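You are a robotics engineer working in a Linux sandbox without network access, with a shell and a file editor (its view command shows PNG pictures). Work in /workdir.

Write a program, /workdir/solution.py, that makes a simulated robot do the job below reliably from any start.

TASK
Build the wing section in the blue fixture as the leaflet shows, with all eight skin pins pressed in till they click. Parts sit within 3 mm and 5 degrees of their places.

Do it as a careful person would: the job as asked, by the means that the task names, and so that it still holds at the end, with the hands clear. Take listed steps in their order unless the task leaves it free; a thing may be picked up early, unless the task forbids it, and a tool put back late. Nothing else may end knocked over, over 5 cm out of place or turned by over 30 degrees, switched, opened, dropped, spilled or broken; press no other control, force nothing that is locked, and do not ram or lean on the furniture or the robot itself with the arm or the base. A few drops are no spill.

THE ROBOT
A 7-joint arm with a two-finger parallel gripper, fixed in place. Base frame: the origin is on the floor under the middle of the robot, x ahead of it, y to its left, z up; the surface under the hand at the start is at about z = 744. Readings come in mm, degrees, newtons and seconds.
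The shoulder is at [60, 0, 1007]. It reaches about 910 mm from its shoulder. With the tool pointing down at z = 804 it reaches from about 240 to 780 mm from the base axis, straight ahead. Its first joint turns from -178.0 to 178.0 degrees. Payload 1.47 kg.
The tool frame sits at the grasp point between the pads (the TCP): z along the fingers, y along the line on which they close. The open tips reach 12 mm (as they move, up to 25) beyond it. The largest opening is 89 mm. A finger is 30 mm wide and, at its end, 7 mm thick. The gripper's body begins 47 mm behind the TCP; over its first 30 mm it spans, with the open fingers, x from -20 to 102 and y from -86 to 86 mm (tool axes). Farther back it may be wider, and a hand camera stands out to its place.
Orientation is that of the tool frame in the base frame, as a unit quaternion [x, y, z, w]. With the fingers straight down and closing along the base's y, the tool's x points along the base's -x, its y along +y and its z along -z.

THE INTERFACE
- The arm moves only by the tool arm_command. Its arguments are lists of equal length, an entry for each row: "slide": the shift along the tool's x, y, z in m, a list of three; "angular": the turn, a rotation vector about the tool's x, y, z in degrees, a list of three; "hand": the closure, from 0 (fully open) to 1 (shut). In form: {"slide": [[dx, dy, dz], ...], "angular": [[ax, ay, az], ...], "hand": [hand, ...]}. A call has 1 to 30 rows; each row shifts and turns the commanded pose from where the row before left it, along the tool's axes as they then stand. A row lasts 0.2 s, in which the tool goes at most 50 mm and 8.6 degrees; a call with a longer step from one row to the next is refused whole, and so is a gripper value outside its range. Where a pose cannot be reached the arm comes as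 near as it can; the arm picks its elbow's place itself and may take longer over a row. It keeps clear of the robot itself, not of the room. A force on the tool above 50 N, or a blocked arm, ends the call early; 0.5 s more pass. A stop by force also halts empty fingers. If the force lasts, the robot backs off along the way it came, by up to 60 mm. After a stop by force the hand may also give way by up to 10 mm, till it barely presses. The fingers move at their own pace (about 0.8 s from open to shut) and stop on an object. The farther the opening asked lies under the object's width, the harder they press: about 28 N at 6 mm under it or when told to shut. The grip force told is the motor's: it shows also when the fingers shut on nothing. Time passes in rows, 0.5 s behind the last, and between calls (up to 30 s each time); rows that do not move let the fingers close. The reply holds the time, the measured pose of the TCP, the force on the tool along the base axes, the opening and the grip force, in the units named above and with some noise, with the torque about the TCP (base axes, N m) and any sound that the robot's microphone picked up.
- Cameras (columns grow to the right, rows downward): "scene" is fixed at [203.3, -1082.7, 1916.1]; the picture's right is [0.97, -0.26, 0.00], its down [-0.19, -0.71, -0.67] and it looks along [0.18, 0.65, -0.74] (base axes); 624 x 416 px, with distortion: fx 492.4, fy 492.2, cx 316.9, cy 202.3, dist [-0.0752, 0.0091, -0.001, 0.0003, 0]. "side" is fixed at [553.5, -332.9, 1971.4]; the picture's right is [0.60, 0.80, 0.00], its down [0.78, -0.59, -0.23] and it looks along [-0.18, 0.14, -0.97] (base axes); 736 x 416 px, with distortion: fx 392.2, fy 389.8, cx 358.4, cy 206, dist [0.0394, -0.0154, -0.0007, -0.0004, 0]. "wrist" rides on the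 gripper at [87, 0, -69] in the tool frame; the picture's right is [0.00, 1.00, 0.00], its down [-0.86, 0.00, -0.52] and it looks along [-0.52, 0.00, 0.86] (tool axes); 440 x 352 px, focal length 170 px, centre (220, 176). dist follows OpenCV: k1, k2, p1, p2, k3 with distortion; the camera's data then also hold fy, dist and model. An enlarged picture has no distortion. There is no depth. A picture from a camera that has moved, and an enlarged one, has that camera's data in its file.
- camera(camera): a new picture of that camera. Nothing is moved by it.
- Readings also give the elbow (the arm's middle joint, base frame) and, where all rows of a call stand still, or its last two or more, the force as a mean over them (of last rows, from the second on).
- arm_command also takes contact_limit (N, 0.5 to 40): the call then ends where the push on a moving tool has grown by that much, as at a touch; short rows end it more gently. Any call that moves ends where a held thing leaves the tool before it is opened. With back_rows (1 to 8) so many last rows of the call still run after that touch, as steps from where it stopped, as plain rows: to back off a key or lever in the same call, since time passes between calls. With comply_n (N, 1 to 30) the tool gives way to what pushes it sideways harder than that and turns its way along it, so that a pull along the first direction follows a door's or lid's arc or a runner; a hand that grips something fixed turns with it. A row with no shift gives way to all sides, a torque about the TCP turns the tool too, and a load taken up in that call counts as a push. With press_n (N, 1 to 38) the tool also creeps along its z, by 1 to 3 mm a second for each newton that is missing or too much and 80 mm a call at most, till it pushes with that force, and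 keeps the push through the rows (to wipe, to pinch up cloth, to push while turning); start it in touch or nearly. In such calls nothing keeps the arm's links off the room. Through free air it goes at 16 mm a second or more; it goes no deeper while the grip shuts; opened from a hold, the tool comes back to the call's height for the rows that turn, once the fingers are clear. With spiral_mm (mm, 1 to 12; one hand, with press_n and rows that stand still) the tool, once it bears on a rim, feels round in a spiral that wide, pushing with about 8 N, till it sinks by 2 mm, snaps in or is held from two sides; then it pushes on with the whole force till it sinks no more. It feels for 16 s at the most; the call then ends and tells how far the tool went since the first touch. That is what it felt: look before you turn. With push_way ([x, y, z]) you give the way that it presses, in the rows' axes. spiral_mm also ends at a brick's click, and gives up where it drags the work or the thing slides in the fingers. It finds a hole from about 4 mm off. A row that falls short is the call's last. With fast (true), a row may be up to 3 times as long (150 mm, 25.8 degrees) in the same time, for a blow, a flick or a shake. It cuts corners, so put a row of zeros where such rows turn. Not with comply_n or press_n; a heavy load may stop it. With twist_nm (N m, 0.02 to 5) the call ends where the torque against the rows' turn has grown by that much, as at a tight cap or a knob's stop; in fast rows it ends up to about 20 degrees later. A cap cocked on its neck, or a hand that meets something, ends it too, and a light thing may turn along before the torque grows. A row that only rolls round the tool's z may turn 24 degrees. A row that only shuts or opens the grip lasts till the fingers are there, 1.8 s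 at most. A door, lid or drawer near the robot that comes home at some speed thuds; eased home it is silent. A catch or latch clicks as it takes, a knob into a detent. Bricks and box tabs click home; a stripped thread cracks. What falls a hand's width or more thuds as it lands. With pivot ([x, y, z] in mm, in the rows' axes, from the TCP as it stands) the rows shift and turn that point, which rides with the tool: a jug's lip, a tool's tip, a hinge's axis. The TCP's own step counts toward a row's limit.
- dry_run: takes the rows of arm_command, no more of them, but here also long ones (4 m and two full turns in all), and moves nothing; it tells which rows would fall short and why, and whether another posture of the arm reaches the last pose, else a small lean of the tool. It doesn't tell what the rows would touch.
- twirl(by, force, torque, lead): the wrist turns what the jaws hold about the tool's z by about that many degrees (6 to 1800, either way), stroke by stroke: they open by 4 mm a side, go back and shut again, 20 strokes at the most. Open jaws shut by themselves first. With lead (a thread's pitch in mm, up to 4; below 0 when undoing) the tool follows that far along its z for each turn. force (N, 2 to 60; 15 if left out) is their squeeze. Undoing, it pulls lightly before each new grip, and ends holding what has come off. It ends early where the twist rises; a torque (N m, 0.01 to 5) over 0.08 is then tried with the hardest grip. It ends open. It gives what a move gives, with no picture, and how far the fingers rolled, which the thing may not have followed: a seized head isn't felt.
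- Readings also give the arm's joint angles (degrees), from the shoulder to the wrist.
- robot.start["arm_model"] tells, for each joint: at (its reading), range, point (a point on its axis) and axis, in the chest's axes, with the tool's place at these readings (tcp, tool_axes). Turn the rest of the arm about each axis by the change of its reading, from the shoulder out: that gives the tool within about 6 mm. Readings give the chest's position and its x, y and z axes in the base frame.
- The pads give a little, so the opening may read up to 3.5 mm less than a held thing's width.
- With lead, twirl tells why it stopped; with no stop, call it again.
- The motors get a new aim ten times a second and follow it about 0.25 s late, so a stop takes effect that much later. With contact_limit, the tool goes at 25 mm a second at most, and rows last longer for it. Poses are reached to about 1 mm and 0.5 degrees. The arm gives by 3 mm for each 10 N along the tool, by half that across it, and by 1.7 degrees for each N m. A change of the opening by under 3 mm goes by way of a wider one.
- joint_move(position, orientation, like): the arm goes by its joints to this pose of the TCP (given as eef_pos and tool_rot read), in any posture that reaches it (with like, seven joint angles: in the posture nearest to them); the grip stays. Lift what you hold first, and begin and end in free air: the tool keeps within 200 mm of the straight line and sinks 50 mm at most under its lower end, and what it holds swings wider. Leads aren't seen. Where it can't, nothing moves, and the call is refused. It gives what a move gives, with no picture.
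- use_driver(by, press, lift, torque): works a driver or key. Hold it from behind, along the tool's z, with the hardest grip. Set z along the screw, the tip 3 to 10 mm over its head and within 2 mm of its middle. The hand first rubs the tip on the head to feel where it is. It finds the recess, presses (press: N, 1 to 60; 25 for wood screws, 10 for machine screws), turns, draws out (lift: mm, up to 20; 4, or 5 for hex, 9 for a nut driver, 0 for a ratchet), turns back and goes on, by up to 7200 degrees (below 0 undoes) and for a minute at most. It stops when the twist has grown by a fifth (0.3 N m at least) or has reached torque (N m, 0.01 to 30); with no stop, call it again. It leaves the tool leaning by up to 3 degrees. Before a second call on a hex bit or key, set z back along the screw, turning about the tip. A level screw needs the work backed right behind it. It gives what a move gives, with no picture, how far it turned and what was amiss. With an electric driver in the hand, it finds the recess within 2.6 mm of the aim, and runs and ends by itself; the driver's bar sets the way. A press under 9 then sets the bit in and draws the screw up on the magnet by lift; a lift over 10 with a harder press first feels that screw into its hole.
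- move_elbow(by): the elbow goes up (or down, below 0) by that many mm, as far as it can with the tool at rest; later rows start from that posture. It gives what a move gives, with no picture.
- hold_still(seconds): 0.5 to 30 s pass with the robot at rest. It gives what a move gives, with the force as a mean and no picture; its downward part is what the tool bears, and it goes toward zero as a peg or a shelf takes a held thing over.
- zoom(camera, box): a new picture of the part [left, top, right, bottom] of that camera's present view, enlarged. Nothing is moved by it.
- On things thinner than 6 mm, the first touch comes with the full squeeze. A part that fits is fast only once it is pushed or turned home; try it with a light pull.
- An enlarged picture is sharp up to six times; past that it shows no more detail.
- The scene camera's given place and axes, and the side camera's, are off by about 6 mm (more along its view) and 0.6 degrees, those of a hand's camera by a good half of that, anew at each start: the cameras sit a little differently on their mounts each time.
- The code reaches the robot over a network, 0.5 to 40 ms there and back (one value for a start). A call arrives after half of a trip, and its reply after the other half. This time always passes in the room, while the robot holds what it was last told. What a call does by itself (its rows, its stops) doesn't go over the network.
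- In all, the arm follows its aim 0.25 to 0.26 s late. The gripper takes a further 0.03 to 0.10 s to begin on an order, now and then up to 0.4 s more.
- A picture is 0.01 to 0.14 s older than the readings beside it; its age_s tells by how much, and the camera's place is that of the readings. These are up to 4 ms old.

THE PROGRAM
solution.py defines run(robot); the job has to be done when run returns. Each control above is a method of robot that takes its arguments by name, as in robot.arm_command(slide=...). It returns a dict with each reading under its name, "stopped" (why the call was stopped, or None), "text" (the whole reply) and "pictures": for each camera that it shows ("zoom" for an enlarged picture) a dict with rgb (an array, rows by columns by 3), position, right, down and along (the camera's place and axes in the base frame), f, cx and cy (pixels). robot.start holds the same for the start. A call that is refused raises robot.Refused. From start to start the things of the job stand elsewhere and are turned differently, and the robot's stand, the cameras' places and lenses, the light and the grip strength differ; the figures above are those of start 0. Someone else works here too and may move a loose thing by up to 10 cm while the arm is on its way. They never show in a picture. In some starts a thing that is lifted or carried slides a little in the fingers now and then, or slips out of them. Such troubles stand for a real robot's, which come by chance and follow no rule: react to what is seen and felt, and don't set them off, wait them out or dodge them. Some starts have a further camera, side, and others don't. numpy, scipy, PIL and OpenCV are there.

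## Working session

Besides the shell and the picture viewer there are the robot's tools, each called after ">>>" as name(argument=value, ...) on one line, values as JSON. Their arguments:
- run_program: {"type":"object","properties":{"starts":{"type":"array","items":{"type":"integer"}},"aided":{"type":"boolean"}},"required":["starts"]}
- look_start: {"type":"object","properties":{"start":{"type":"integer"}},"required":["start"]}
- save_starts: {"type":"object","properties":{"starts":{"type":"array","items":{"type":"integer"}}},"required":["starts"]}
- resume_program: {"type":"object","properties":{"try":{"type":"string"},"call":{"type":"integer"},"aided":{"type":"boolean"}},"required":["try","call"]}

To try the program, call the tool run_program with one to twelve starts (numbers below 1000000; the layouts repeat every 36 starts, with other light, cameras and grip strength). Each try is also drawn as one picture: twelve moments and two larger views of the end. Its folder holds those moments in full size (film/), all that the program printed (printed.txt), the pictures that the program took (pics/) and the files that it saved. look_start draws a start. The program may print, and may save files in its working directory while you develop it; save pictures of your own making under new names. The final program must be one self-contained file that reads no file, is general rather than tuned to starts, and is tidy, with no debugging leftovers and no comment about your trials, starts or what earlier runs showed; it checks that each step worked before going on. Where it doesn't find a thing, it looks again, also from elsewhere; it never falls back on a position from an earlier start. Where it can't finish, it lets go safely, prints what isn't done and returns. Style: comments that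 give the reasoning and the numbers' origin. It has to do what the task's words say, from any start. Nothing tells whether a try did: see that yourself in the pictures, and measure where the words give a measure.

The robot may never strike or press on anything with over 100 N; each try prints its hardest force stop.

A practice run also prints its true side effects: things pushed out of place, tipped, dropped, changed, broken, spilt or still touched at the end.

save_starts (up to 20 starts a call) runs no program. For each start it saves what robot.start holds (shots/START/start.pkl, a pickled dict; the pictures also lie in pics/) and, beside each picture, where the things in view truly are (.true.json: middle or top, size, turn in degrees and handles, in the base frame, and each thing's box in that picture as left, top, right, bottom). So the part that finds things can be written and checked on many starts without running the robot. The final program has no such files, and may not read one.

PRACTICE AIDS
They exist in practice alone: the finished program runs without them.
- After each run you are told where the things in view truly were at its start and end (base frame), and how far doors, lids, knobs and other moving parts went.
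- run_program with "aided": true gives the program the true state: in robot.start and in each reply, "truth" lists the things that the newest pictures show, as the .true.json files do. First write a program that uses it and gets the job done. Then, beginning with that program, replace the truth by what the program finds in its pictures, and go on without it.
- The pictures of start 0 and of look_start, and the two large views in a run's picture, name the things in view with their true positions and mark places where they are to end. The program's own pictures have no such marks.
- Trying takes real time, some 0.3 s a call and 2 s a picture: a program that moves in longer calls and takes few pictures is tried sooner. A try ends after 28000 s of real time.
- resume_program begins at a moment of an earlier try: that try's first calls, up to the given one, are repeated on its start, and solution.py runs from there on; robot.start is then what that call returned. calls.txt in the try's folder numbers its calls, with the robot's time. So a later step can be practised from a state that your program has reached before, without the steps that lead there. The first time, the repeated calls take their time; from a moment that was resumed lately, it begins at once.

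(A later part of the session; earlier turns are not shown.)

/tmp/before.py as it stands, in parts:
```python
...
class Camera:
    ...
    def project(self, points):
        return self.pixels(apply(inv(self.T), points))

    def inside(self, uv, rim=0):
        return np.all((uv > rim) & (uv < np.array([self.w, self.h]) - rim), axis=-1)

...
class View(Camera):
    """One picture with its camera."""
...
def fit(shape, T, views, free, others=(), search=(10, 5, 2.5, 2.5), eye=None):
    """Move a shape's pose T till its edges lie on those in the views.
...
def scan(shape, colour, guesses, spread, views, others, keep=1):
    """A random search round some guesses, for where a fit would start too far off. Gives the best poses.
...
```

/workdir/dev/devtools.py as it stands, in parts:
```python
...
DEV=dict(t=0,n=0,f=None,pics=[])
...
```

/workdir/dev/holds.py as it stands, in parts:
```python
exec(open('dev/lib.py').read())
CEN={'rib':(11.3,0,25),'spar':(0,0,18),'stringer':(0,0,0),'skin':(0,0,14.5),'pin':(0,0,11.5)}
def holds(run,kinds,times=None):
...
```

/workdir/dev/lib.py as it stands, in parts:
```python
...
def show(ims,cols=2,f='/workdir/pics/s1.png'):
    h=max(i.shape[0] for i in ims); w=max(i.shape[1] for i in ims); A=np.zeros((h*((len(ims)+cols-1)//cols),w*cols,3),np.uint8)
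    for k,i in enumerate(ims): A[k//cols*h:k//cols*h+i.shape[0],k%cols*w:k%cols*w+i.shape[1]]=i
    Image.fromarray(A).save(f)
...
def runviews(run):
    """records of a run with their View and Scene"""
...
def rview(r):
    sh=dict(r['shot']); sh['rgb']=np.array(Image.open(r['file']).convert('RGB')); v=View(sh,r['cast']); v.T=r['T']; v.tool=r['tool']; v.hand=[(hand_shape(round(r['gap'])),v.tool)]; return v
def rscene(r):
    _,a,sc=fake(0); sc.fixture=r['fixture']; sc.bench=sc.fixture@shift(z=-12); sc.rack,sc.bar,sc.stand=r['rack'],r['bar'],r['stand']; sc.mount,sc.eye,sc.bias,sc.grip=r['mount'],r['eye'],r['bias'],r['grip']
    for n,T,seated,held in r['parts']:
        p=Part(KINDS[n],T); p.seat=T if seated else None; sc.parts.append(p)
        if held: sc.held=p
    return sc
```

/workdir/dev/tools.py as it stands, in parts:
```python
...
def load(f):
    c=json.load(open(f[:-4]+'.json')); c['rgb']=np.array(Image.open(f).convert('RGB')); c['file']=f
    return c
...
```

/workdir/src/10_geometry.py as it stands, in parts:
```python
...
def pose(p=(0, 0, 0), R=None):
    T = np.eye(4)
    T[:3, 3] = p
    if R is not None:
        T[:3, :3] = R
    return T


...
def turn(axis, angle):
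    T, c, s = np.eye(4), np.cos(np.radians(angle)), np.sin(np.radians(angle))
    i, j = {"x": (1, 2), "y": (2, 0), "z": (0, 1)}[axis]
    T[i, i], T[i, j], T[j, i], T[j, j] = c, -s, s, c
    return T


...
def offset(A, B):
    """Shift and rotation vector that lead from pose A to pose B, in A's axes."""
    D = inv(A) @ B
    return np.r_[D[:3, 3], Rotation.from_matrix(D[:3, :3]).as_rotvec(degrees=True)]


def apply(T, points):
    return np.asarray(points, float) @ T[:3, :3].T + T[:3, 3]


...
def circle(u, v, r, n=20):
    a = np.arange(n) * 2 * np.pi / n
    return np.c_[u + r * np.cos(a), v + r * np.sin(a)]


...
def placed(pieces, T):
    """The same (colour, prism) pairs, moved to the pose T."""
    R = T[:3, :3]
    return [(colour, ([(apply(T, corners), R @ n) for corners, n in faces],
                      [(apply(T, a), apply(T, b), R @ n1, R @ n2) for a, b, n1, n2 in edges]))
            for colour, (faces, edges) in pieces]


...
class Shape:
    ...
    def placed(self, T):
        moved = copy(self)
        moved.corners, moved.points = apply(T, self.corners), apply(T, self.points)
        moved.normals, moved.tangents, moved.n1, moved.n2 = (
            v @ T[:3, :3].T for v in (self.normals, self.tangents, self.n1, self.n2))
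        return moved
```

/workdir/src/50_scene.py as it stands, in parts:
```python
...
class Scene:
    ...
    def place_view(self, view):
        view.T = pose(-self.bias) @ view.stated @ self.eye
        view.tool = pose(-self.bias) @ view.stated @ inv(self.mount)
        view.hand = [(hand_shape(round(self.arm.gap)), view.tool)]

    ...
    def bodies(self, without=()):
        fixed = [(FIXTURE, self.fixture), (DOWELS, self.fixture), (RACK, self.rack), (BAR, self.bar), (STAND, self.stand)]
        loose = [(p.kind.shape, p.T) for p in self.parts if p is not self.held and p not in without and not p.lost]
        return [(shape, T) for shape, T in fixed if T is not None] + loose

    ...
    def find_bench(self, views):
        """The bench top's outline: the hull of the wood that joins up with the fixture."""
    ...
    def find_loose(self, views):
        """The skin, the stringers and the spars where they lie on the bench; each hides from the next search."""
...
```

View /workdir/pics/s1.png

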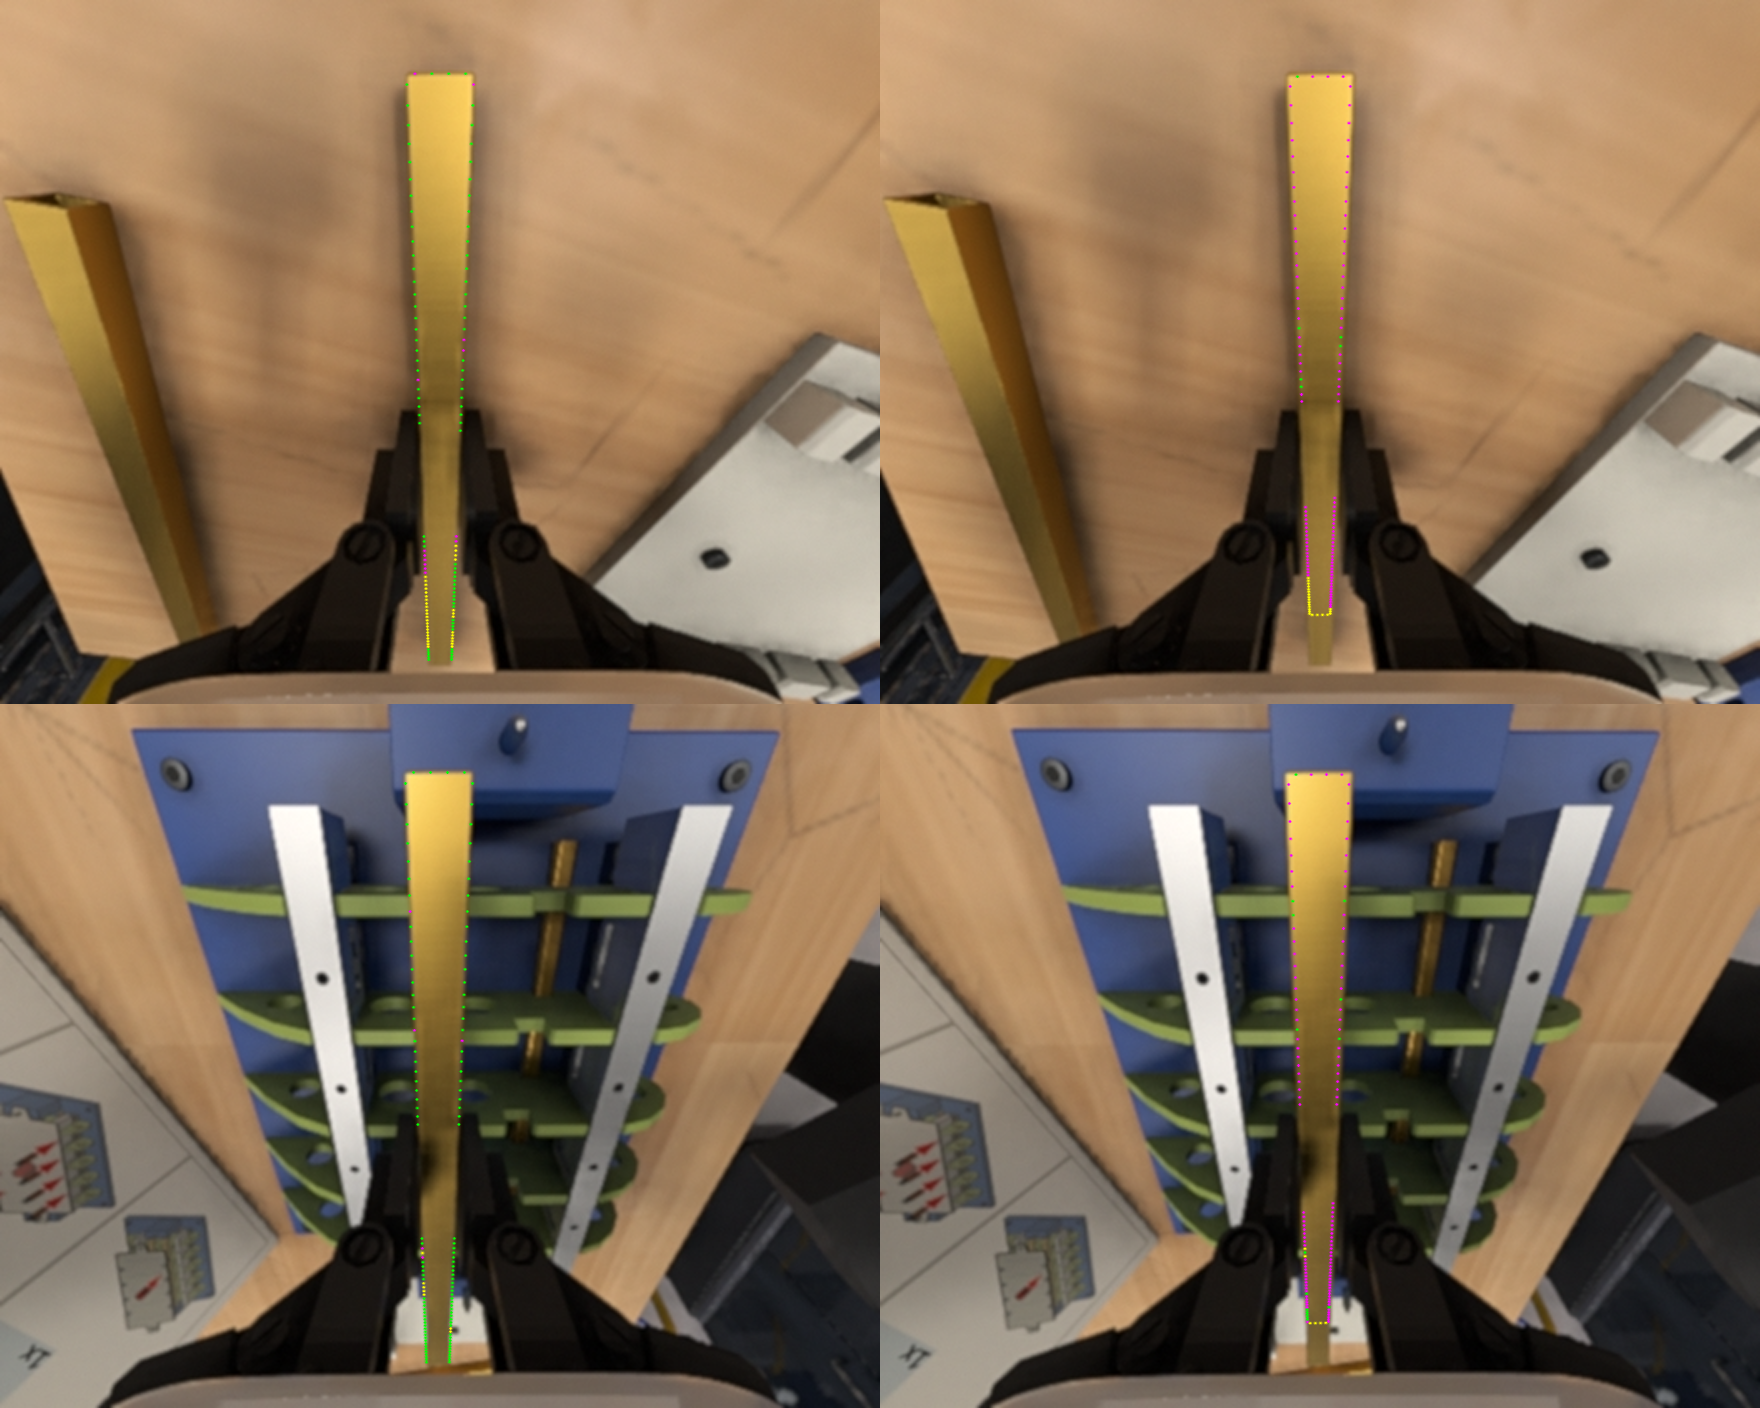

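```bash
cd /workdir; export OMP_NUM_THREADS=1 OPENBLAS_NUM_THREADS=1; for b in $(ls runs | cut -c1-3 | sort -u); do n=$(ls -d runs/${b}_* | wc -l); l=$(cat runs/${b}_*/log.txt 2>/dev/null | grep -c " hold "); t=$(cat runs/${b}_*/log.txt 2>/dev/null | grep -A1 " hold " | grep -c truth-est); p=$(ls runs/${b}_*/pics 2>/dev/null | wc -l); echo $b $n holds $l truth $t pics $p; done; df -h . | tail -1; sed -n 1,155p src/10_geometry.py
```

```text
002 1 holds 0 truth 0 pics 3
003 1 holds 0 truth 0 pics 0
004 1 holds 0 truth 0 pics 0
005 1 holds 0 truth 0 pics 0
006 1 holds 0 truth 0 pics 0
007 1 holds 0 truth 0 pics 0
008 1 holds 0 truth 0 pics 0
009 6 holds 0 truth 0 pics 0
010 4 holds 84 truth 84 pics 0
011 6 holds 241 truth 241 pics 0
012 12 holds 406 truth 406 pics 0
013 12 holds 476 truth 476 pics 0
014 12 holds 461 truth 461 pics 0
015 8 holds 201 truth 201 pics 0
016 12 holds 420 truth 420 pics 0
017 12 holds 609 truth 609 pics 0
018 4 holds 61 truth 61 pics 0
019 12 holds 557 truth 557 pics 0
020 8 holds 427 truth 427 pics 2771
021 1 holds 0 truth 0 pics 8
022 1 holds 0 truth 0 pics 8
023 1 holds 0 truth 0 pics 2
024 1 holds 0 truth 0 pics 6
025 8 holds 405 truth 405 pics 2461
026 12 holds 0 truth 0 pics 2561
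027 12 holds 580 truth 0 pics 2609
028 2 holds 100 truth 100 pics 539
029 8 holds 167 truth 167 pics 1115
030 10 holds 331 truth 331 pics 2163
031 8 holds 218 truth 218 pics 1767
032 10 holds 259 truth 259 pics 1785
033 12 holds 0 truth 0 pics 2545
034 12 holds 0 truth 0 pics 2921
035 12 holds 0 truth 0 pics 2545
037 2 holds 28 truth 28 pics 207
/dev/vda        252G  5.0G   77G   7% /
# ---------------------------------------------------------------- poses and shapes
# Lengths are in mm and angles in degrees. A pose is a 4 x 4 matrix.


def pose(p=(0, 0, 0), R=None):
    T = np.eye(4)
    T[:3, 3] = p
    if R is not None:
        T[:3, :3] = R
    return T


def shift(x=0.0, y=0.0, z=0.0):
    return pose((x, y, z))


def turn(axis, angle):
    T, c, s = np.eye(4), np.cos(np.radians(angle)), np.sin(np.radians(angle))
    i, j = {"x": (1, 2), "y": (2, 0), "z": (0, 1)}[axis]
    T[i, i], T[i, j], T[j, i], T[j, j] = c, -s, s, c
    return T


def nudge(d):
    """The pose for a shift d[:3] and a rotation vector d[3:]; also for many at once."""
    T = np.zeros(d.shape[:-1] + (4, 4))
    T[..., :3, :3] = Rotation.from_rotvec(d[..., 3:].reshape(-1, 3), degrees=True).as_matrix().reshape(d.shape[:-1] + (3, 3))
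    T[..., :3, 3], T[..., 3, 3] = d[..., :3], 1
    return T


def offset(A, B):
    """Shift and rotation vector that lead from pose A to pose B, in A's axes."""
    D = inv(A) @ B
    return np.r_[D[:3, 3], Rotation.from_matrix(D[:3, :3]).as_rotvec(degrees=True)]


def apply(T, points):
    return np.asarray(points, float) @ T[:3, :3].T + T[:3, 3]


def heading(v):
    return np.degrees(np.arctan2(v[..., 1], v[..., 0]))


def slant(v):
    """The angle between a unit vector and the vertical."""
    return np.degrees(np.arccos(np.clip(v[..., 2], -1, 1)))


def level(T):
    """The level frame at a pose's origin, with the same heading."""
    return pose(T[:3, 3]) @ turn("z", heading(T[:, 0]))


def unit(v):
    return v / np.maximum(norm(v, axis=-1, keepdims=True), 1e-9)


def frame_along(p, z):
    """Some frame at p with this z axis."""
    x = unit(np.cross(np.eye(3)[np.argmin(abs(z))], z))
    return pose(p, np.c_[x, np.cross(z, x), z])


def circle(u, v, r, n=20):
    a = np.arange(n) * 2 * np.pi / n
    return np.c_[u + r * np.cos(a), v + r * np.sin(a)]


def rectangle(x, y):
    return np.array([(-x, -y), (x, -y), (x, y), (-x, y)], float)


def prism(outline, axis, lo, hi, taper=1.0):
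    """Faces (corners, normal) and edges (two ends, two normals) of an outline drawn out along an axis."""
    flat = np.array(outline, float)
    ends = [np.insert(flat, axis, lo, axis=1), np.insert(taper * flat, axis, hi, axis=1)]
    e = np.eye(3)[axis]
    sides = unit(np.cross(np.roll(ends[0], -1, 0) - ends[0], ends[1] - ends[0]))
    sides *= np.sign(np.sum(sides * (ends[0] - ends[0].mean(0)) * norm(np.roll(flat, -1, 0) - flat, axis=1)[:, None]))
    faces, edges = [(ends[0], -e), (ends[1], e)], []
    for i, n in enumerate(sides):
        j = (i + 1) % len(flat)
        faces.append((np.array([ends[0][i], ends[0][j], ends[1][j], ends[1][i]]), n))
        edges += [(ends[0][i], ends[0][j], n, -e), (ends[1][i], ends[1][j], n, e),
                  (ends[0][i], ends[1][i], n, sides[i - 1])]
    return faces, edges


def box(x0, x1, y0, y1, z0, z1):
    return prism([(x0, y0), (x1, y0), (x1, y1), (x0, y1)], 2, z0, z1)


def cone(z0, z1, r0, r1, n=14):
    return prism(circle(0, 0, r0, n), 2, z0, z1, r1 / r0)


def mark(outline, axis, level, side=1):
    """A line drawn on a face, such as a hole's rim: edges without faces."""
    ring = np.insert(np.array(outline, float), axis, level, axis=1)
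    n = side * np.eye(3)[axis]
    return [], [(a, b, n, n) for a, b in zip(ring, np.roll(ring, -1, 0))]


def placed(pieces, T):
    """The same (colour, prism) pairs, moved to the pose T."""
    R = T[:3, :3]
    return [(colour, ([(apply(T, corners), R @ n) for corners, n in faces],
                      [(apply(T, a), apply(T, b), R @ n1, R @ n2) for a, b, n1, n2 in edges]))
            for colour, (faces, edges) in pieces]


PAINTS = (None, "blue", "green", "gold", "orange", "red", "white", "grey", "polished", "black")
SKYWARD = 0.6  # a polished face looks grey only if its normal points up this much; otherwise it mirrors the bench


class Shape:
    """A body as the camera sees it: its faces, and points along its edges."""

    def __init__(self, pieces, step=4.0):
        """pieces: (colour, prism) pairs; a piece without a colour only hides what lies behind it."""
        faces = [(corners, n, PAINTS.index(colour)) for colour, (faces, _) in pieces for corners, n in faces]
        self.corners = np.vstack([corners for corners, _, _ in faces])
        self.starts = np.cumsum([0] + [len(corners) for corners, _, _ in faces])
        self.normals, self.paints = np.array([n for _, n, _ in faces]), np.array([colour for _, _, colour in faces])
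        rows, colours = [], []
        for colour, (_, edges) in pieces:
            for a, b, n1, n2 in edges if colour else []:
                count = max(1, round(norm(b - a) / step))
                for s in (np.arange(count) + 0.5) / count:
                    rows.append((a + s * (b - a), unit(b - a), n1, n2))
                    colours.append(colour)
        self.points, self.tangents, self.n1, self.n2 = np.array(rows).reshape(-1, 4, 3).transpose(1, 0, 2)
        self.colours = np.array(colours)
        bend = np.sum(self.n1 * self.n2, 1)
        self.distinct = (bend < 0.87) | (bend > 0.9999)  # a bend of over 30 degrees, or a drawn line

    def outline(self, k, C, up):
        """Of the edge points k, at the pose or poses C in a camera's frame whose vertical is `up`: their places,
        whether they bound the body's colour, whether both their faces show, and the way out of the colour."""
        R = np.swapaxes(C[..., :3, :3], -1, -2)
        Q, N1, N2 = self.points[k] @ R + C[..., None, :3, 3], self.n1[k] @ R, self.n2[k] @ R
        front1, front2 = np.sum(Q * N1, -1) < 0, np.sum(Q * N2, -1) < 0
        matt = self.colours[k] != "polished"
        plain1, plain2 = front1 & (matt | (N1 @ up > SKYWARD)), front2 & (matt | (N2 @ up > SKYWARD))
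        out = np.where((front1 & front2)[..., None], np.where(plain1[..., None], N2, N1), N1 + N2)
        return Q, plain1 != plain2, front1, front2, out

    def placed(self, T):
        moved = copy(self)
        moved.corners, moved.points = apply(T, self.corners), apply(T, self.points)
        moved.normals, moved.tangents, moved.n1, moved.n2 = (
            v @ T[:3, :3].T for v in (self.normals, self.tangents, self.n1, self.n2))
        return moved
```

```bash
cd /workdir; export OMP_NUM_THREADS=1 OPENBLAS_NUM_THREADS=1; cat > dev/z2.py <<'E'
exec(open('dev/holds.py').read().split("CASES=")[0])
import os
out=[]; rng=np.random.default_rng(0)
runs=sorted(os.path.basename(d) for b in ('020','025','028','029','030','031','032','037') for d in glob.glob(f'runs/{b}_*'))
for run in runs:
  try:
    for t,v,sc,pads,before,c,score,err,tilt in holds(run,tuple(CEN)):
        part=sc.held; kind=part.kind; others=sc.bodies([part]); local=inv(pads)@before; shape=kind.shape.placed(local)
        true=norm(c-apply(before,CEN[kind.name]))
        if true<3.5 and rng.random()>dict(rib=.15,spar=.4,stringer=1,skin=.5,pin=.25)[kind.name]: continue
        free=(3,0.3,2,0.15,2,2 if kind is SKIN else 0.15)
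        spread = (6, 0, 12, 0, 30, 0) if kind is PIN else (50, 0, 8, 0, 15, 10 * (kind is SKIN))
        down=-pads[2,:3]*(1,0,1)
        slides = product((6, 12, 18, 24), [0]) if kind is PIN else product((4, 8, 12, 16), (0, -4, 4))
        likely = [np.eye(4)] + [pose(slide * down) @ turn("y", pitch) for slide, pitch in slides]
        F=[]
        def add(*a):
            DEV['bloom']=0; f=fit(*a); T=f[0]@local
            F.append(dict(d=offset(pads,f[0]),score=f[1],bloom=DEV['bloom'],err=T[:3,:3].T@(c-apply(T,CEN[kind.name])),grip=inv(v.tool)@T))
        add(shape,pads,[v],np.minimum(free,.5),others,(8,4,2.5,2.5,2.5))
        if kind is SPAR: add(shape,pads,[v],free,others,(2.5,2.5,2.5))
        for m in likely: add(shape,pads@m,[v],free,others,(8,4,2.5,2.5))
        add(shape,scan(shape,kind.colour,[pads],spread,[v],others)[0],[v],free,others,(4,2.5,2.5,2.5))
        out.append(dict(run=run,t=t,kind=kind.name,true=true,F=F,f=v.f))
  except Exception as e: print(run,e)
  pickle.dump(out,open('dev/holdfits.pkl','wb'))
print('done',len(out))
E
nohup python3 dev/z2.py > dev/z2.log 2>&1 &
cat > dev/z3.py <<'E'
exec(open('dev/lib.py').read())
R=runviews('037_start35')
print(len(R))
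ims=[]
for i,r in enumerate(R):
    v=rview(r); P=apply(r['fixture'],(-184,-259,6)); uv=v.project(P)
    if v.inside(uv,0) and apply(inv(v.T),P)[2]>0:
        print(i,r['t'],uv,v.f,apply(inv(r['fixture']),v.T[:3,3]))
        im=v.rgb.astype(np.uint8).copy(); cv2.circle(im,tuple(int(x) for x in uv),6,(255,0,255),1); cv2.putText(im,str(i),(5,20),0,.7,(255,255,0)); ims.append(im)
show(ims,4)
E
python3 dev/z3.py
```

```text
24
2 9.9 [380.07 240.06] 170.4 [120.89 199.88 426.99]
4 11.8 [240.17 240.46] 170.4 [ 119.19 -201.62  427.69]
5 11.8 [259.95 334.93] 336.9 [ 119.09 -201.62  427.49]
6 13.4 [170.8 234.6] 170.4 [ 100.27 -397.81  427.59]
7 13.4 [106.23 335.2 ] 330.2 [ 100.27 -397.81  427.49]
9 20.1 [103.57 347.28] 267.7 [  7.25 146.98 248.47]
11 26.5 [385.1  321.95] 264.9 [156.77   4.21 249.18]
12 33.8 [167.92 206.6 ] 170.4 [  88.17 -395.84  378.55]
13 33.8 [122.75 338.36] 312.3 [  88.17 -395.84  378.55]
16 43.0 [160.19 336.75] 170.4 [ 204.48 -395.45  380.78]
20 51.5 [242.15 184.51] 170.4 [  59.97 -197.64  369.82]
21 51.5 [261.61 303.01] 313.6 [  59.97 -197.63  369.92]
22 54.6 [397.15 183.57] 170.4 [ 57.58 203.16 370.12]
```

View /workdir/pics/s1.png

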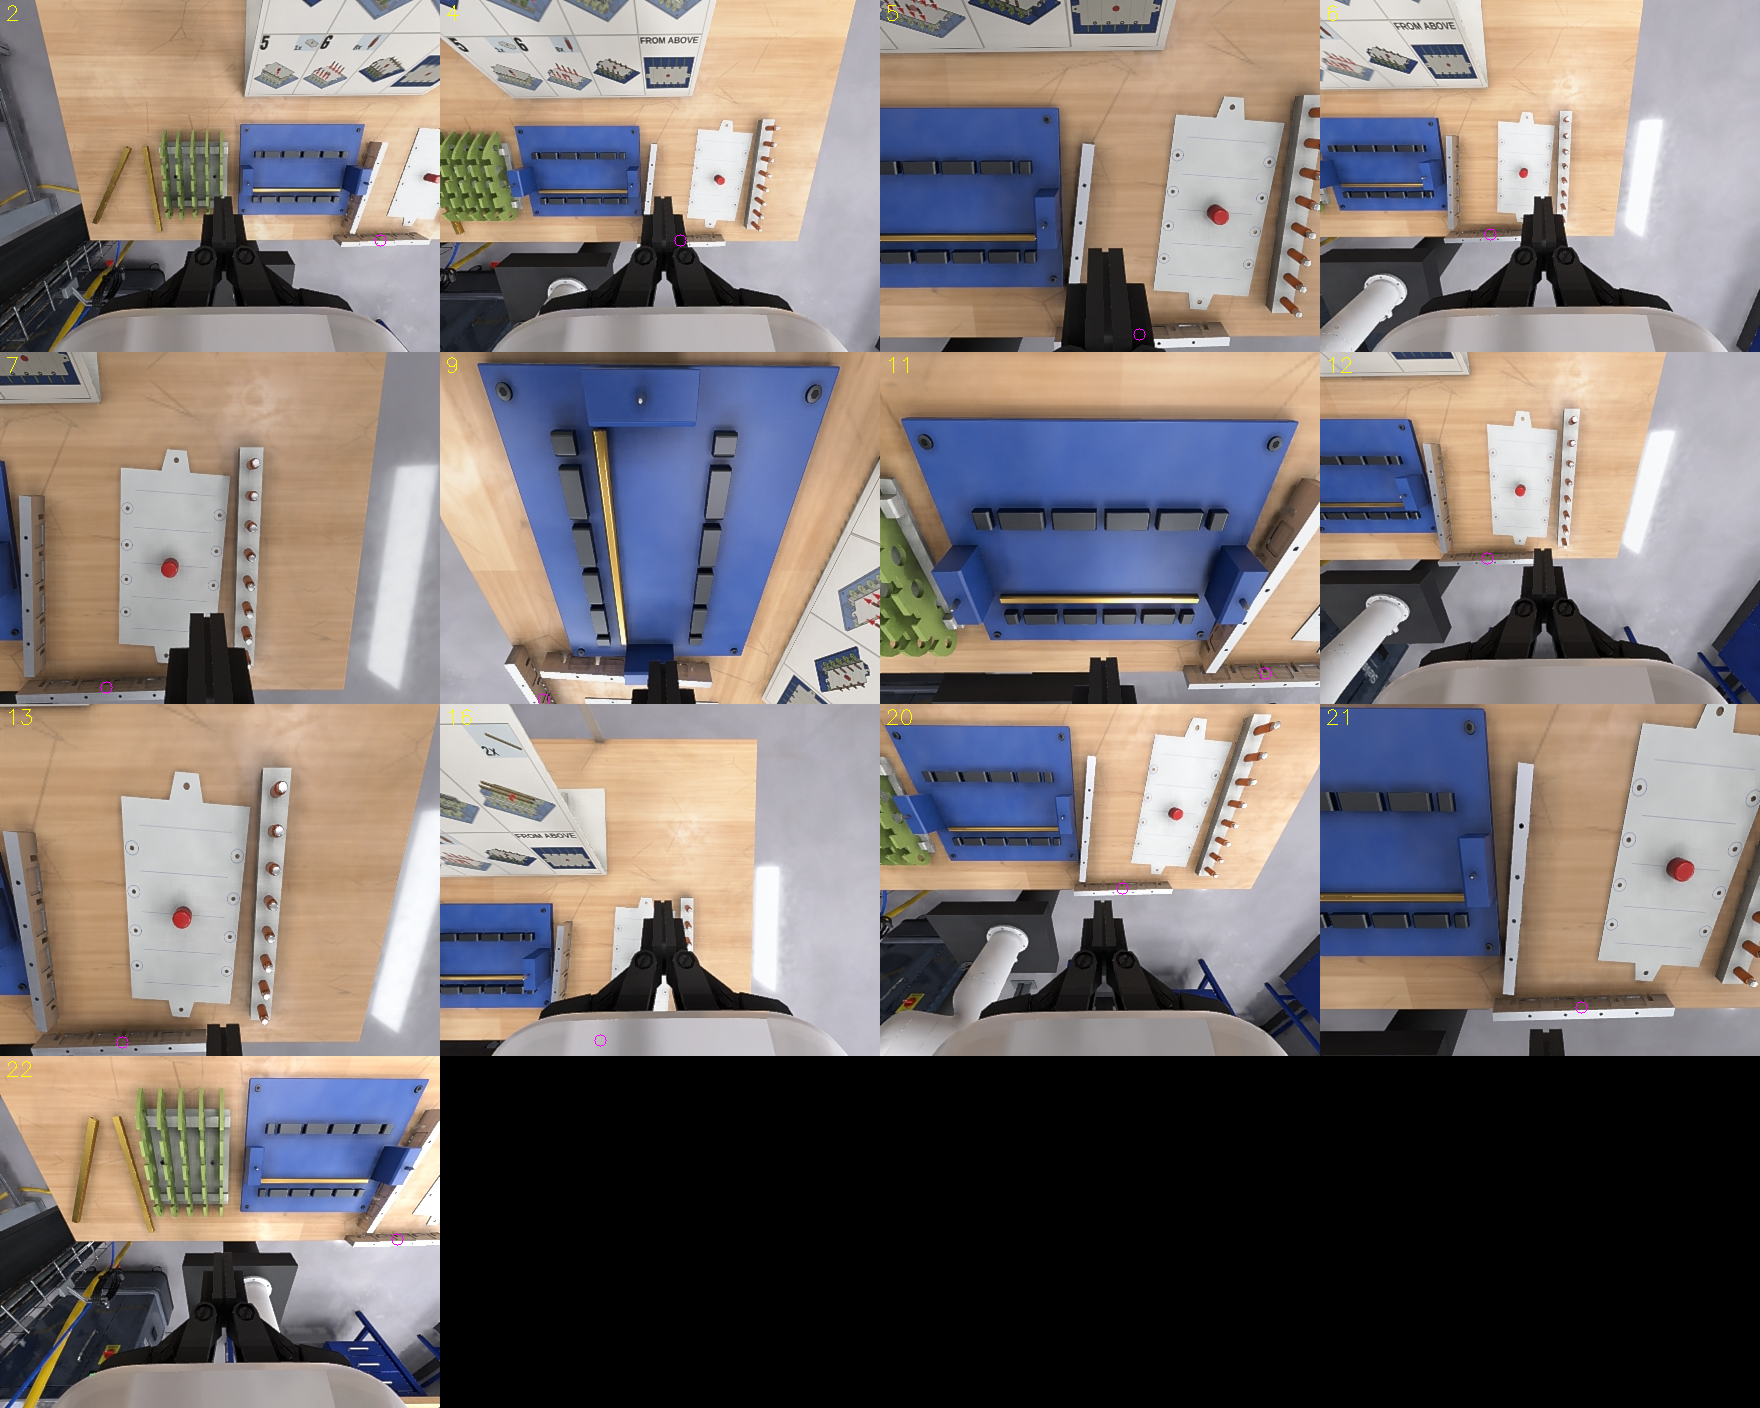

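```bash
cd /workdir; cat > dev/z4.py <<'E'
import glob,re,collections
rows=collections.defaultdict(list); fb=[]
for f in sorted(glob.glob('runs/*/log.txt')):
    run=f.split('/')[1]
    if run[:3]<'016': continue
    L=[l for l in open(f)]
    s=int(run.split('start')[1])
    if sum(' bench ' in l for l in L)>1: fb.append((run,s%36,sum(' bench ' in l for l in L)))
    for c in ('polished','gold'):
        l=[l for l in L if 'search '+c in l]
        if l:
            x=[float(a) for a in re.findall(r'-?[\d.]+',l[0].split(c)[1])]; sc=x[::4]; rows[c].append((sc+[0,0])[:3]+[s%36])
print('fallback',fb)
for c in rows:
    R=rows[c]; print(c,len(R)); print(' lowest 2nd',sorted((r[1],r[3]) for r in R)[:12]); print(' highest 3rd',sorted(((r[2],r[3]) for r in R),reverse=True)[:12])
E
python3 dev/z4.py; for r in runs/03[345]_*; do echo -n "$(basename $r):$(awk '/arm_command/{c++} c==2{print NR; exit}' $r/calls.txt) "; done; echo; head -40 runs/035_start34/calls.txt | cut -c1-100; cat dev/z2.log; cat src/40_arm.py
```

```text
fallback [('037_start35', 35, 7)]
polished 108
 lowest 2nd [(0.6, 35), (0.65, 11), (0.72, 6), (0.77, 2), (0.78, 2), (0.78, 2), (0.8, 6), (0.81, 4), (0.83, 15), (0.84, 15), (0.84, 18), (0.85, 4)]
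 highest 3rd [(0.67, 15), (0.67, 15), (0.65, 18), (0.65, 12), (0.64, 15), (0.64, 15), (0.64, 10), (0.63, 15), (0.63, 12), (0.63, 12), (0.63, 10), (0.63, 8)]
gold 108
 lowest 2nd [(0.8, 12), (0.81, 27), (0.83, 3), (0.83, 4), (0.83, 17), (0.84, 6), (0.84, 6), (0.84, 7), (0.84, 8), (0.84, 17), (0.85, 5), (0.85, 8)]
 highest 3rd [(0.67, 13), (0.66, 17), (0.66, 13), (0.66, 13), (0.66, 12), (0.65, 13), (0.65, 9), (0.64, 17), (0.64, 16), (0.64, 16), (0.64, 12), (0.64, 1)]
033_start436:25 033_start437:25 033_start438:25 033_start439:25 033_start444:25 033_start445:25 033_start446:25 033_start447:25 033_start448:25 033_start449:25 033_start450:25 033_start451:25 034_start20:25 034_start21:25 034_start22:25 034_start23:25 034_start24:25 034_start25:25 034_start26:25 034_start27:25 034_start28:25 034_start29:25 034_start30:25 034_start31:25 035_start32:25 035_start33:25 035_start34:25 035_start35:42 035_start56:25 035_start57:25 035_start58:25 035_start61:25 035_start63:25 035_start64:25 035_start65:25 035_start67:25 
1 2.0 s arm_command
2 5.5 s joint_move
3 5.5 s camera
4 8.2 s joint_move
5 8.2 s camera
6 8.2 s zoom
7 10.4 s joint_move
8 10.4 s camera
9 10.5 s zoom
10 12.4 s joint_move
11 12.4 s camera
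12 12.4 s zoom
13 13.8 s joint_move
14 13.8 s camera
15 13.9 s zoom
16 18.2 s joint_move
17 18.2 s zoom
18 20.5 s joint_move
19 20.6 s zoom
20 24.4 s joint_move
21 24.4 s zoom
22 26.8 s joint_move
23 26.8 s zoom
24 33.4 s joint_move
25 34.5 s arm_command
26 34.5 s zoom
27 35.5 s arm_command
28 38.4 s arm_command
29 39.5 s arm_command
30 39.5 s zoom
31 40.8 s arm_command
32 42.0 s arm_command
33 44.3 s joint_move
34 44.3 s zoom
35 47.3 s arm_command
36 49.3 s arm_command
37 49.3 s zoom
38 50.5 s arm_command
39 51.9 s arm_command
40 53.0 s arm_command
# ---------------------------------------------------------------- the arm

FULL_GAP = 88.7  # what the open fingers read
PAD_GIVE = 3.5  # the opening may read this much under a held thing's width
SHORT = "out of reach"  # the reply's words for a row that fell short


class Setback(Exception):
    """A step went wrong in a way that a fresh look and another try may put right."""


class Arm:
    """The robot's controls in terms of poses.

    The commanded pose (aim) is tracked apart from the measured one: the joints stop up to 0.7 mm to
    either side of it, and feeding that back would only add the errors up.
    """

    def __init__(self, robot):
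        self.robot = robot
        start, model = robot.start, robot.start["arm_model"]
        chest = pose(start["chest position"], np.array(start["chest axes"], float).T)
        self.zero, self.limits = np.array(model["at"]), np.array(model["range"])
        self.pivots, self.axes = apply(chest, model["point"]), unit(np.array(model["axis"]) @ chest[:3, :3].T)
        self.home = chest @ pose(model["tcp"], Rotation.from_matrix(np.array(model["tool_axes"]).T).as_matrix())
        self.stretch = norm(self.pivots[3] - self.pivots[1]) + norm(self.pivots[5] - self.pivots[3])  # shoulder to wrist
        wrist = apply(inv(self.home), self.pivots[5])
        self.wrist_back, self.wrist_aside = -wrist[2], norm(wrist[:2])
        self.snapped = False  # set when the microphone picks up a pin's snap
        self.note(start)
        self.aim, self.closure = self.T, float(np.clip(1 - self.gap / FULL_GAP, 0, 1))

    def note(self, reply):
        self.T = pose(reply["eef_pos"], Rotation.from_quat(reply["tool_rot"]).as_matrix())
        self.force, self.gap = np.array(reply["contact_force"]), reply["finger_gap"]
        self.joints, self.text = np.array(reply["joint angles"]), reply["text"]
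        self.stopped = reply["stopped"] or (SHORT if SHORT in self.text else None)
        self.snapped |= any(line.startswith("heard") and ("snap" in line or "click" in line) for line in self.text.split("\n"))
        devnote(self, reply)  #DEV

    def forward(self, joints):
        """The tool's pose at these joint angles, with each joint's axis and a point on it."""
        turns = Rotation.from_rotvec(self.axes * (joints - self.zero)[:, None], degrees=True).as_matrix()
        T, axes, pivots = np.eye(4), [], []
        for R, axis, pivot in zip(turns, self.axes, self.pivots):
            axes.append(T[:3, :3] @ axis)
            pivots.append(apply(T, pivot))
            T = T @ pose(pivot - R @ pivot, R)
        return T @ self.home, np.array(axes), np.array(pivots)

    def outward(self, p):
        """The level direction from the first joint to this point."""
        return unit((p - self.pivots[0]) * (1, 1, 0))

    def posture(self, T):
        """Joint angles for a pose with the elbow straight up (third joint at 0), or None if out of reach."""
        azimuth = heading(self.outward(T[:3, 3]))
        q = np.array([azimuth, 0, 0, 80, 0, 80, azimuth - heading(T[:3, 1]) - 90])
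        free = [0, 1, 3, 4, 5, 6]
        for _ in range(30):
            at, axes, pivots = self.forward(q)
            error = np.r_[T[:3, 3] - at[:3, 3], 200 * Rotation.from_matrix(T[:3, :3] @ at[:3, :3].T).as_rotvec()]
            if abs(error).max() < 0.5:
                q[6] = (q[6] + 180) % 360 - 180
                return q if self.limits[6, 0] + 6 < q[6] < self.limits[6, 1] - 6 else None
            J = np.c_[np.cross(axes, at[:3, 3] - pivots), 200 * axes].T[:, free]
            step = np.degrees(np.linalg.solve(J.T @ J + 100 * np.eye(6), J.T @ error))
            q[free] += step * min(1, 20 / abs(step).max())
            q[:6] = np.clip(q[:6], self.limits[:6, 0] + 3, self.limits[:6, 1] - 3)
        return None

    def stretches_to(self, T):
        """Within the arm's length with 12 mm to spare (the model is good to 6), and not folded up against the robot."""
        wrist = apply(T, (0, 0, -self.wrist_back)) - self.pivots[1]
        distance = np.hypot(wrist @ T[:3, 2], norm(wrist @ T[:3, :2]) - self.wrist_aside)
        return wrist @ self.outward(T[:3, 3]) > 170 and distance < self.stretch - 12

    def reaches(self, T):
        return self.stretches_to(T) and self.posture(T) is not None

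    def swing(self, T, q):
        """Go by the joints; this also brings the elbow back up and makes the aim exact again."""
        try:
            self.note(self.robot.joint_move(position=T[:3, 3].tolist(), like=q.tolist(),
                                            orientation=Rotation.from_matrix(T[:3, :3]).as_quat().tolist()))
        except self.robot.Refused:
            devlog('REFUSED', T[:3, 3])  #DEV
            self.move(T, contact_limit=15)  # the straight way, by touch
            return
        self.aim = self.T if self.stopped else T

    def move(self, T, step=25.0, **options):
        """Go in a straight line, `step` mm or 5 degrees a row. Tells whether it got there."""
        start, d = self.aim, offset(self.aim, T)
        if norm(d) < 0.01:
            return True
        n = max(1, int(np.ceil(max(norm(d[:3]) / step, norm(d[3:]) / 5))))
        slide = [(nudge(d * i / n)[:3, :3].T @ d[:3] / n / 1000).tolist() for i in range(n)]
        for i in range(0, n, 30):
            rows = slide[i:i + 30]
            self.note(self.robot.arm_command(slide=rows, angular=[(d[3:] / n).tolist()] * len(rows),
                                             hand=[self.closure] * len(rows), **options))
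            if self.stopped:
                break
        if not self.stopped:
            self.aim = T
        elif "row's line" in self.text:  # a touch that was asked for leaves the aim on the line
            line = T[:3, 3] - start[:3, 3]
            self.aim = start @ nudge(d * np.clip((self.T[:3, 3] - start[:3, 3]) @ line / max(line @ line, 1e-9), 0, 1))
        else:
            self.aim = self.T
        return not self.stopped

    def rise(self, dz, **options):
        return self.move(shift(z=dz) @ self.aim, **options)

    def fingers(self, gap, rows=1):
        """Set the opening, in so many steps; 0 grips with full force."""
        before, self.closure = self.closure, float(np.clip(1 - gap / FULL_GAP, 0, 1))
        if before != self.closure:
            steps = np.linspace(before, self.closure, max(rows, 1) + 1)[1:].tolist()
            self.note(self.robot.arm_command(slide=[[0, 0, 0]] * len(steps), angular=[[0, 0, 0]] * len(steps), hand=steps))

    def wait(self, seconds):  #DEV
        self.note(self.robot.hold_still(seconds=seconds))  #DEV
```

```bash
cd /workdir; export OMP_NUM_THREADS=1 OPENBLAS_NUM_THREADS=1; cat dev/ed.py; cat dev/z2.log; ls -la dev/holdfits.pkl; python3 -c "
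import pickle; o=pickle.load(open('dev/holdfits.pkl','rb')); print(len(o),o[-1]['run'])"; cat dev/x_stop.py
```

```text
def sub(f,a,b):
    f='/workdir/src/'+{'g':'10_geometry','m':'20_models','v':'30_vision','a':'40_arm','s':'50_scene','j':'60_job','h':'00_head'}[f]+'.py'
    s=open(f).read(); assert s.count(a)==1,(s.count(a),f,a); open(f,'w').write(s.replace(a,b))
-rw-r--r-- 1 agent agent 1770845 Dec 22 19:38 dev/holdfits.pkl
356 030_start337
DROP['last']='stringer'; DROP['limit']=420
```

```bash
cd /workdir; export OMP_NUM_THREADS=1 OPENBLAS_NUM_THREADS=1; cat > dev/z5.py <<'E'
exec(open('dev/lib.py').read())
import os
DEV['echo']=False; DEV['f']=open(os.devnull,'w')
def survey(run):
    R=runviews(run); fin=next((r for r in R if r['rack'] is not None and len(r['parts'])>=17),None)
    if fin is None: return
    sc=rscene(fin); truth=[p for p in sc.parts if p.kind in (SPAR,STRINGER,SKIN)]; sc.parts=[p for p in sc.parts if p.kind in (RIB,PIN)]; sc.arm.gap=0
    V=[]
    for r in R[:12]:
        sh=dict(r['shot']); sh['rgb']=np.array(Image.open(r['file']).convert('RGB')); v=View(sh,fin['cast']); v.stated=v.T; sc.place_view(v); V.append(v)
    sc.find_bench(V[:8])
    log=[]; old=sc.search
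    def search(*a,**k):
        f=old(*a,**k); log.append(f); return f
    sc.search=search; sc.find_loose(V)
    out=[]
    for kind,f in zip((SKIN,STRINGER,SPAR),log):
        got=[p for p in sc.parts if p.kind is kind]; tr=[p for p in truth if p.kind is kind]
        good=[round(float(s),2) for s,T in f if any(norm(T[:3,3]-p.T[:3,3])<12 for p in tr)]
        bad=[round(float(s),2) for s,T in f if not any(abs(offset(p.T,T)[1])<12 and norm(offset(p.T,T)[:3])<200 for p in tr)]
        ok=len(got)==len(tr) and all(any(norm(g.T[:3,3]-p.T[:3,3])<12 for g in got) for p in tr)
        out.append(f"{kind.name} {'ok' if ok else 'BAD'} {good[:2]} false {max(bad,default=0)}")
    print(run,int(run.split('start')[1])%36,*out,sep=' | ',flush=True)
if __name__=='__main__':
  for b in sys.argv[1:]:
    for d in sorted(glob.glob(f'runs/{b}*')): survey(os.path.basename(d))
E
time python3 dev/z5.py 027 030 037 > dev/z5_old.log; cat dev/z5_old.log; cat dev/z2.log
```

```text
027_start300 | 12 | skin ok [0.96] false 0.35 | stringer ok [0.99, 0.96] false 0 | spar ok [0.92, 0.85] false 0
027_start301 | 13 | skin ok [0.98] false 0.37 | stringer ok [0.97, 0.97] false 0 | spar ok [0.93, 0.9] false 0
027_start302 | 14 | skin ok [0.98] false 0.35 | stringer ok [0.97, 0.88] false 0 | spar ok [0.94, 0.94] false 0
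027_start303 | 15 | skin ok [0.97] false 0.34 | stringer ok [0.97, 0.86] false 0 | spar ok [0.9, 0.83] false 0
027_start304 | 16 | skin ok [0.98] false 0.35 | stringer ok [0.97, 0.91] false 0 | spar ok [0.92, 0.9] false 0
027_start305 | 17 | skin ok [0.98] false 0.41 | stringer ok [0.97, 0.88] false 0 | spar ok [0.91, 0.91] false 0
027_start306 | 18 | skin ok [0.98] false 0.33 | stringer ok [0.98, 0.96] false 0 | spar ok [0.91, 0.89] false 0
027_start307 | 19 | skin ok [0.98] false 0.35 | stringer ok [0.94, 0.91] false 0 | spar ok [0.92, 0.85] false 0
027_start324 | 0 | skin ok [0.98] false 0.56 | stringer ok [0.96, 0.96] false 0 | spar ok [0.96, 0.9] false 0
027_start325 | 1 | skin ok [0.99] false 0.34 | stringer ok [0.9, 0.9] false 0 | spar ok [0.89, 0.88] false 0.46
027_start326 | 2 | skin ok [0.98] false 0.36 | stringer ok [0.97, 0.94] false 0 | spar ok [0.93, 0.77] false 0
027_start327 | 3 | skin ok [0.97] false 0.36 | stringer ok [0.97, 0.83] false 0 | spar ok [0.92, 0.89] false 0
030_start336 | 12 | skin ok [0.96] false 0.32 | stringer ok [0.98, 0.91] false 0 | spar ok [0.91, 0.9] false 0
030_start337 | 13 | skin ok [0.97] false 0.36 | stringer ok [0.94, 0.88] false 0 | spar ok [0.9, 0.89] false 0
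030_start338 | 14 | skin ok [0.98] false 0.35 | stringer ok [0.96, 0.92] false 0 | spar ok [0.94, 0.91] false 0
030_start339 | 15 | skin ok [0.98] false 0.17 | stringer ok [0.97, 0.87] false 0 | spar ok [0.92, 0.85] false 0
030_start340 | 16 | skin ok [0.98] false 0.36 | stringer ok [0.92, 0.9] false 0 | spar ok [0.91, 0.88] false 0
030_start341 | 17 | skin ok [0.98] false 0.41 | stringer ok [0.96, 0.88] false 0 | spar ok [0.91, 0.89] false 0
030_start342 | 18 | skin ok [0.98] false 0.34 | stringer ok [0.94, 0.93] false 0 | spar ok [0.87, 0.86] false 0
030_start343 | 19 | skin ok [0.98] false 0.32 | stringer ok [0.92, 0.88] false 0 | spar ok [0.91, 0.87] false 0
030_start360 | 0 | skin ok [0.98] false 0.19 | stringer ok [0.98, 0.98] false 0 | spar ok [0.95, 0.92] false 0
030_start361 | 1 | skin ok [0.99] false 0.35 | stringer ok [0.97, 0.88] false 0 | spar ok [0.88, 0.87] false 0
037_start35 | 35 | skin ok [0.98] false 0.31 | stringer ok [0.95, 0.86] false 0 | spar ok [0.9] false 0
037_start63 | 27 | skin ok [0.97] false 0.37 | stringer ok [0.95, 0.81] false 0 | spar ok [0.91, 0.9] false 0
real	0m43.895s
user	0m41.528s
sys	0m1.222s
```

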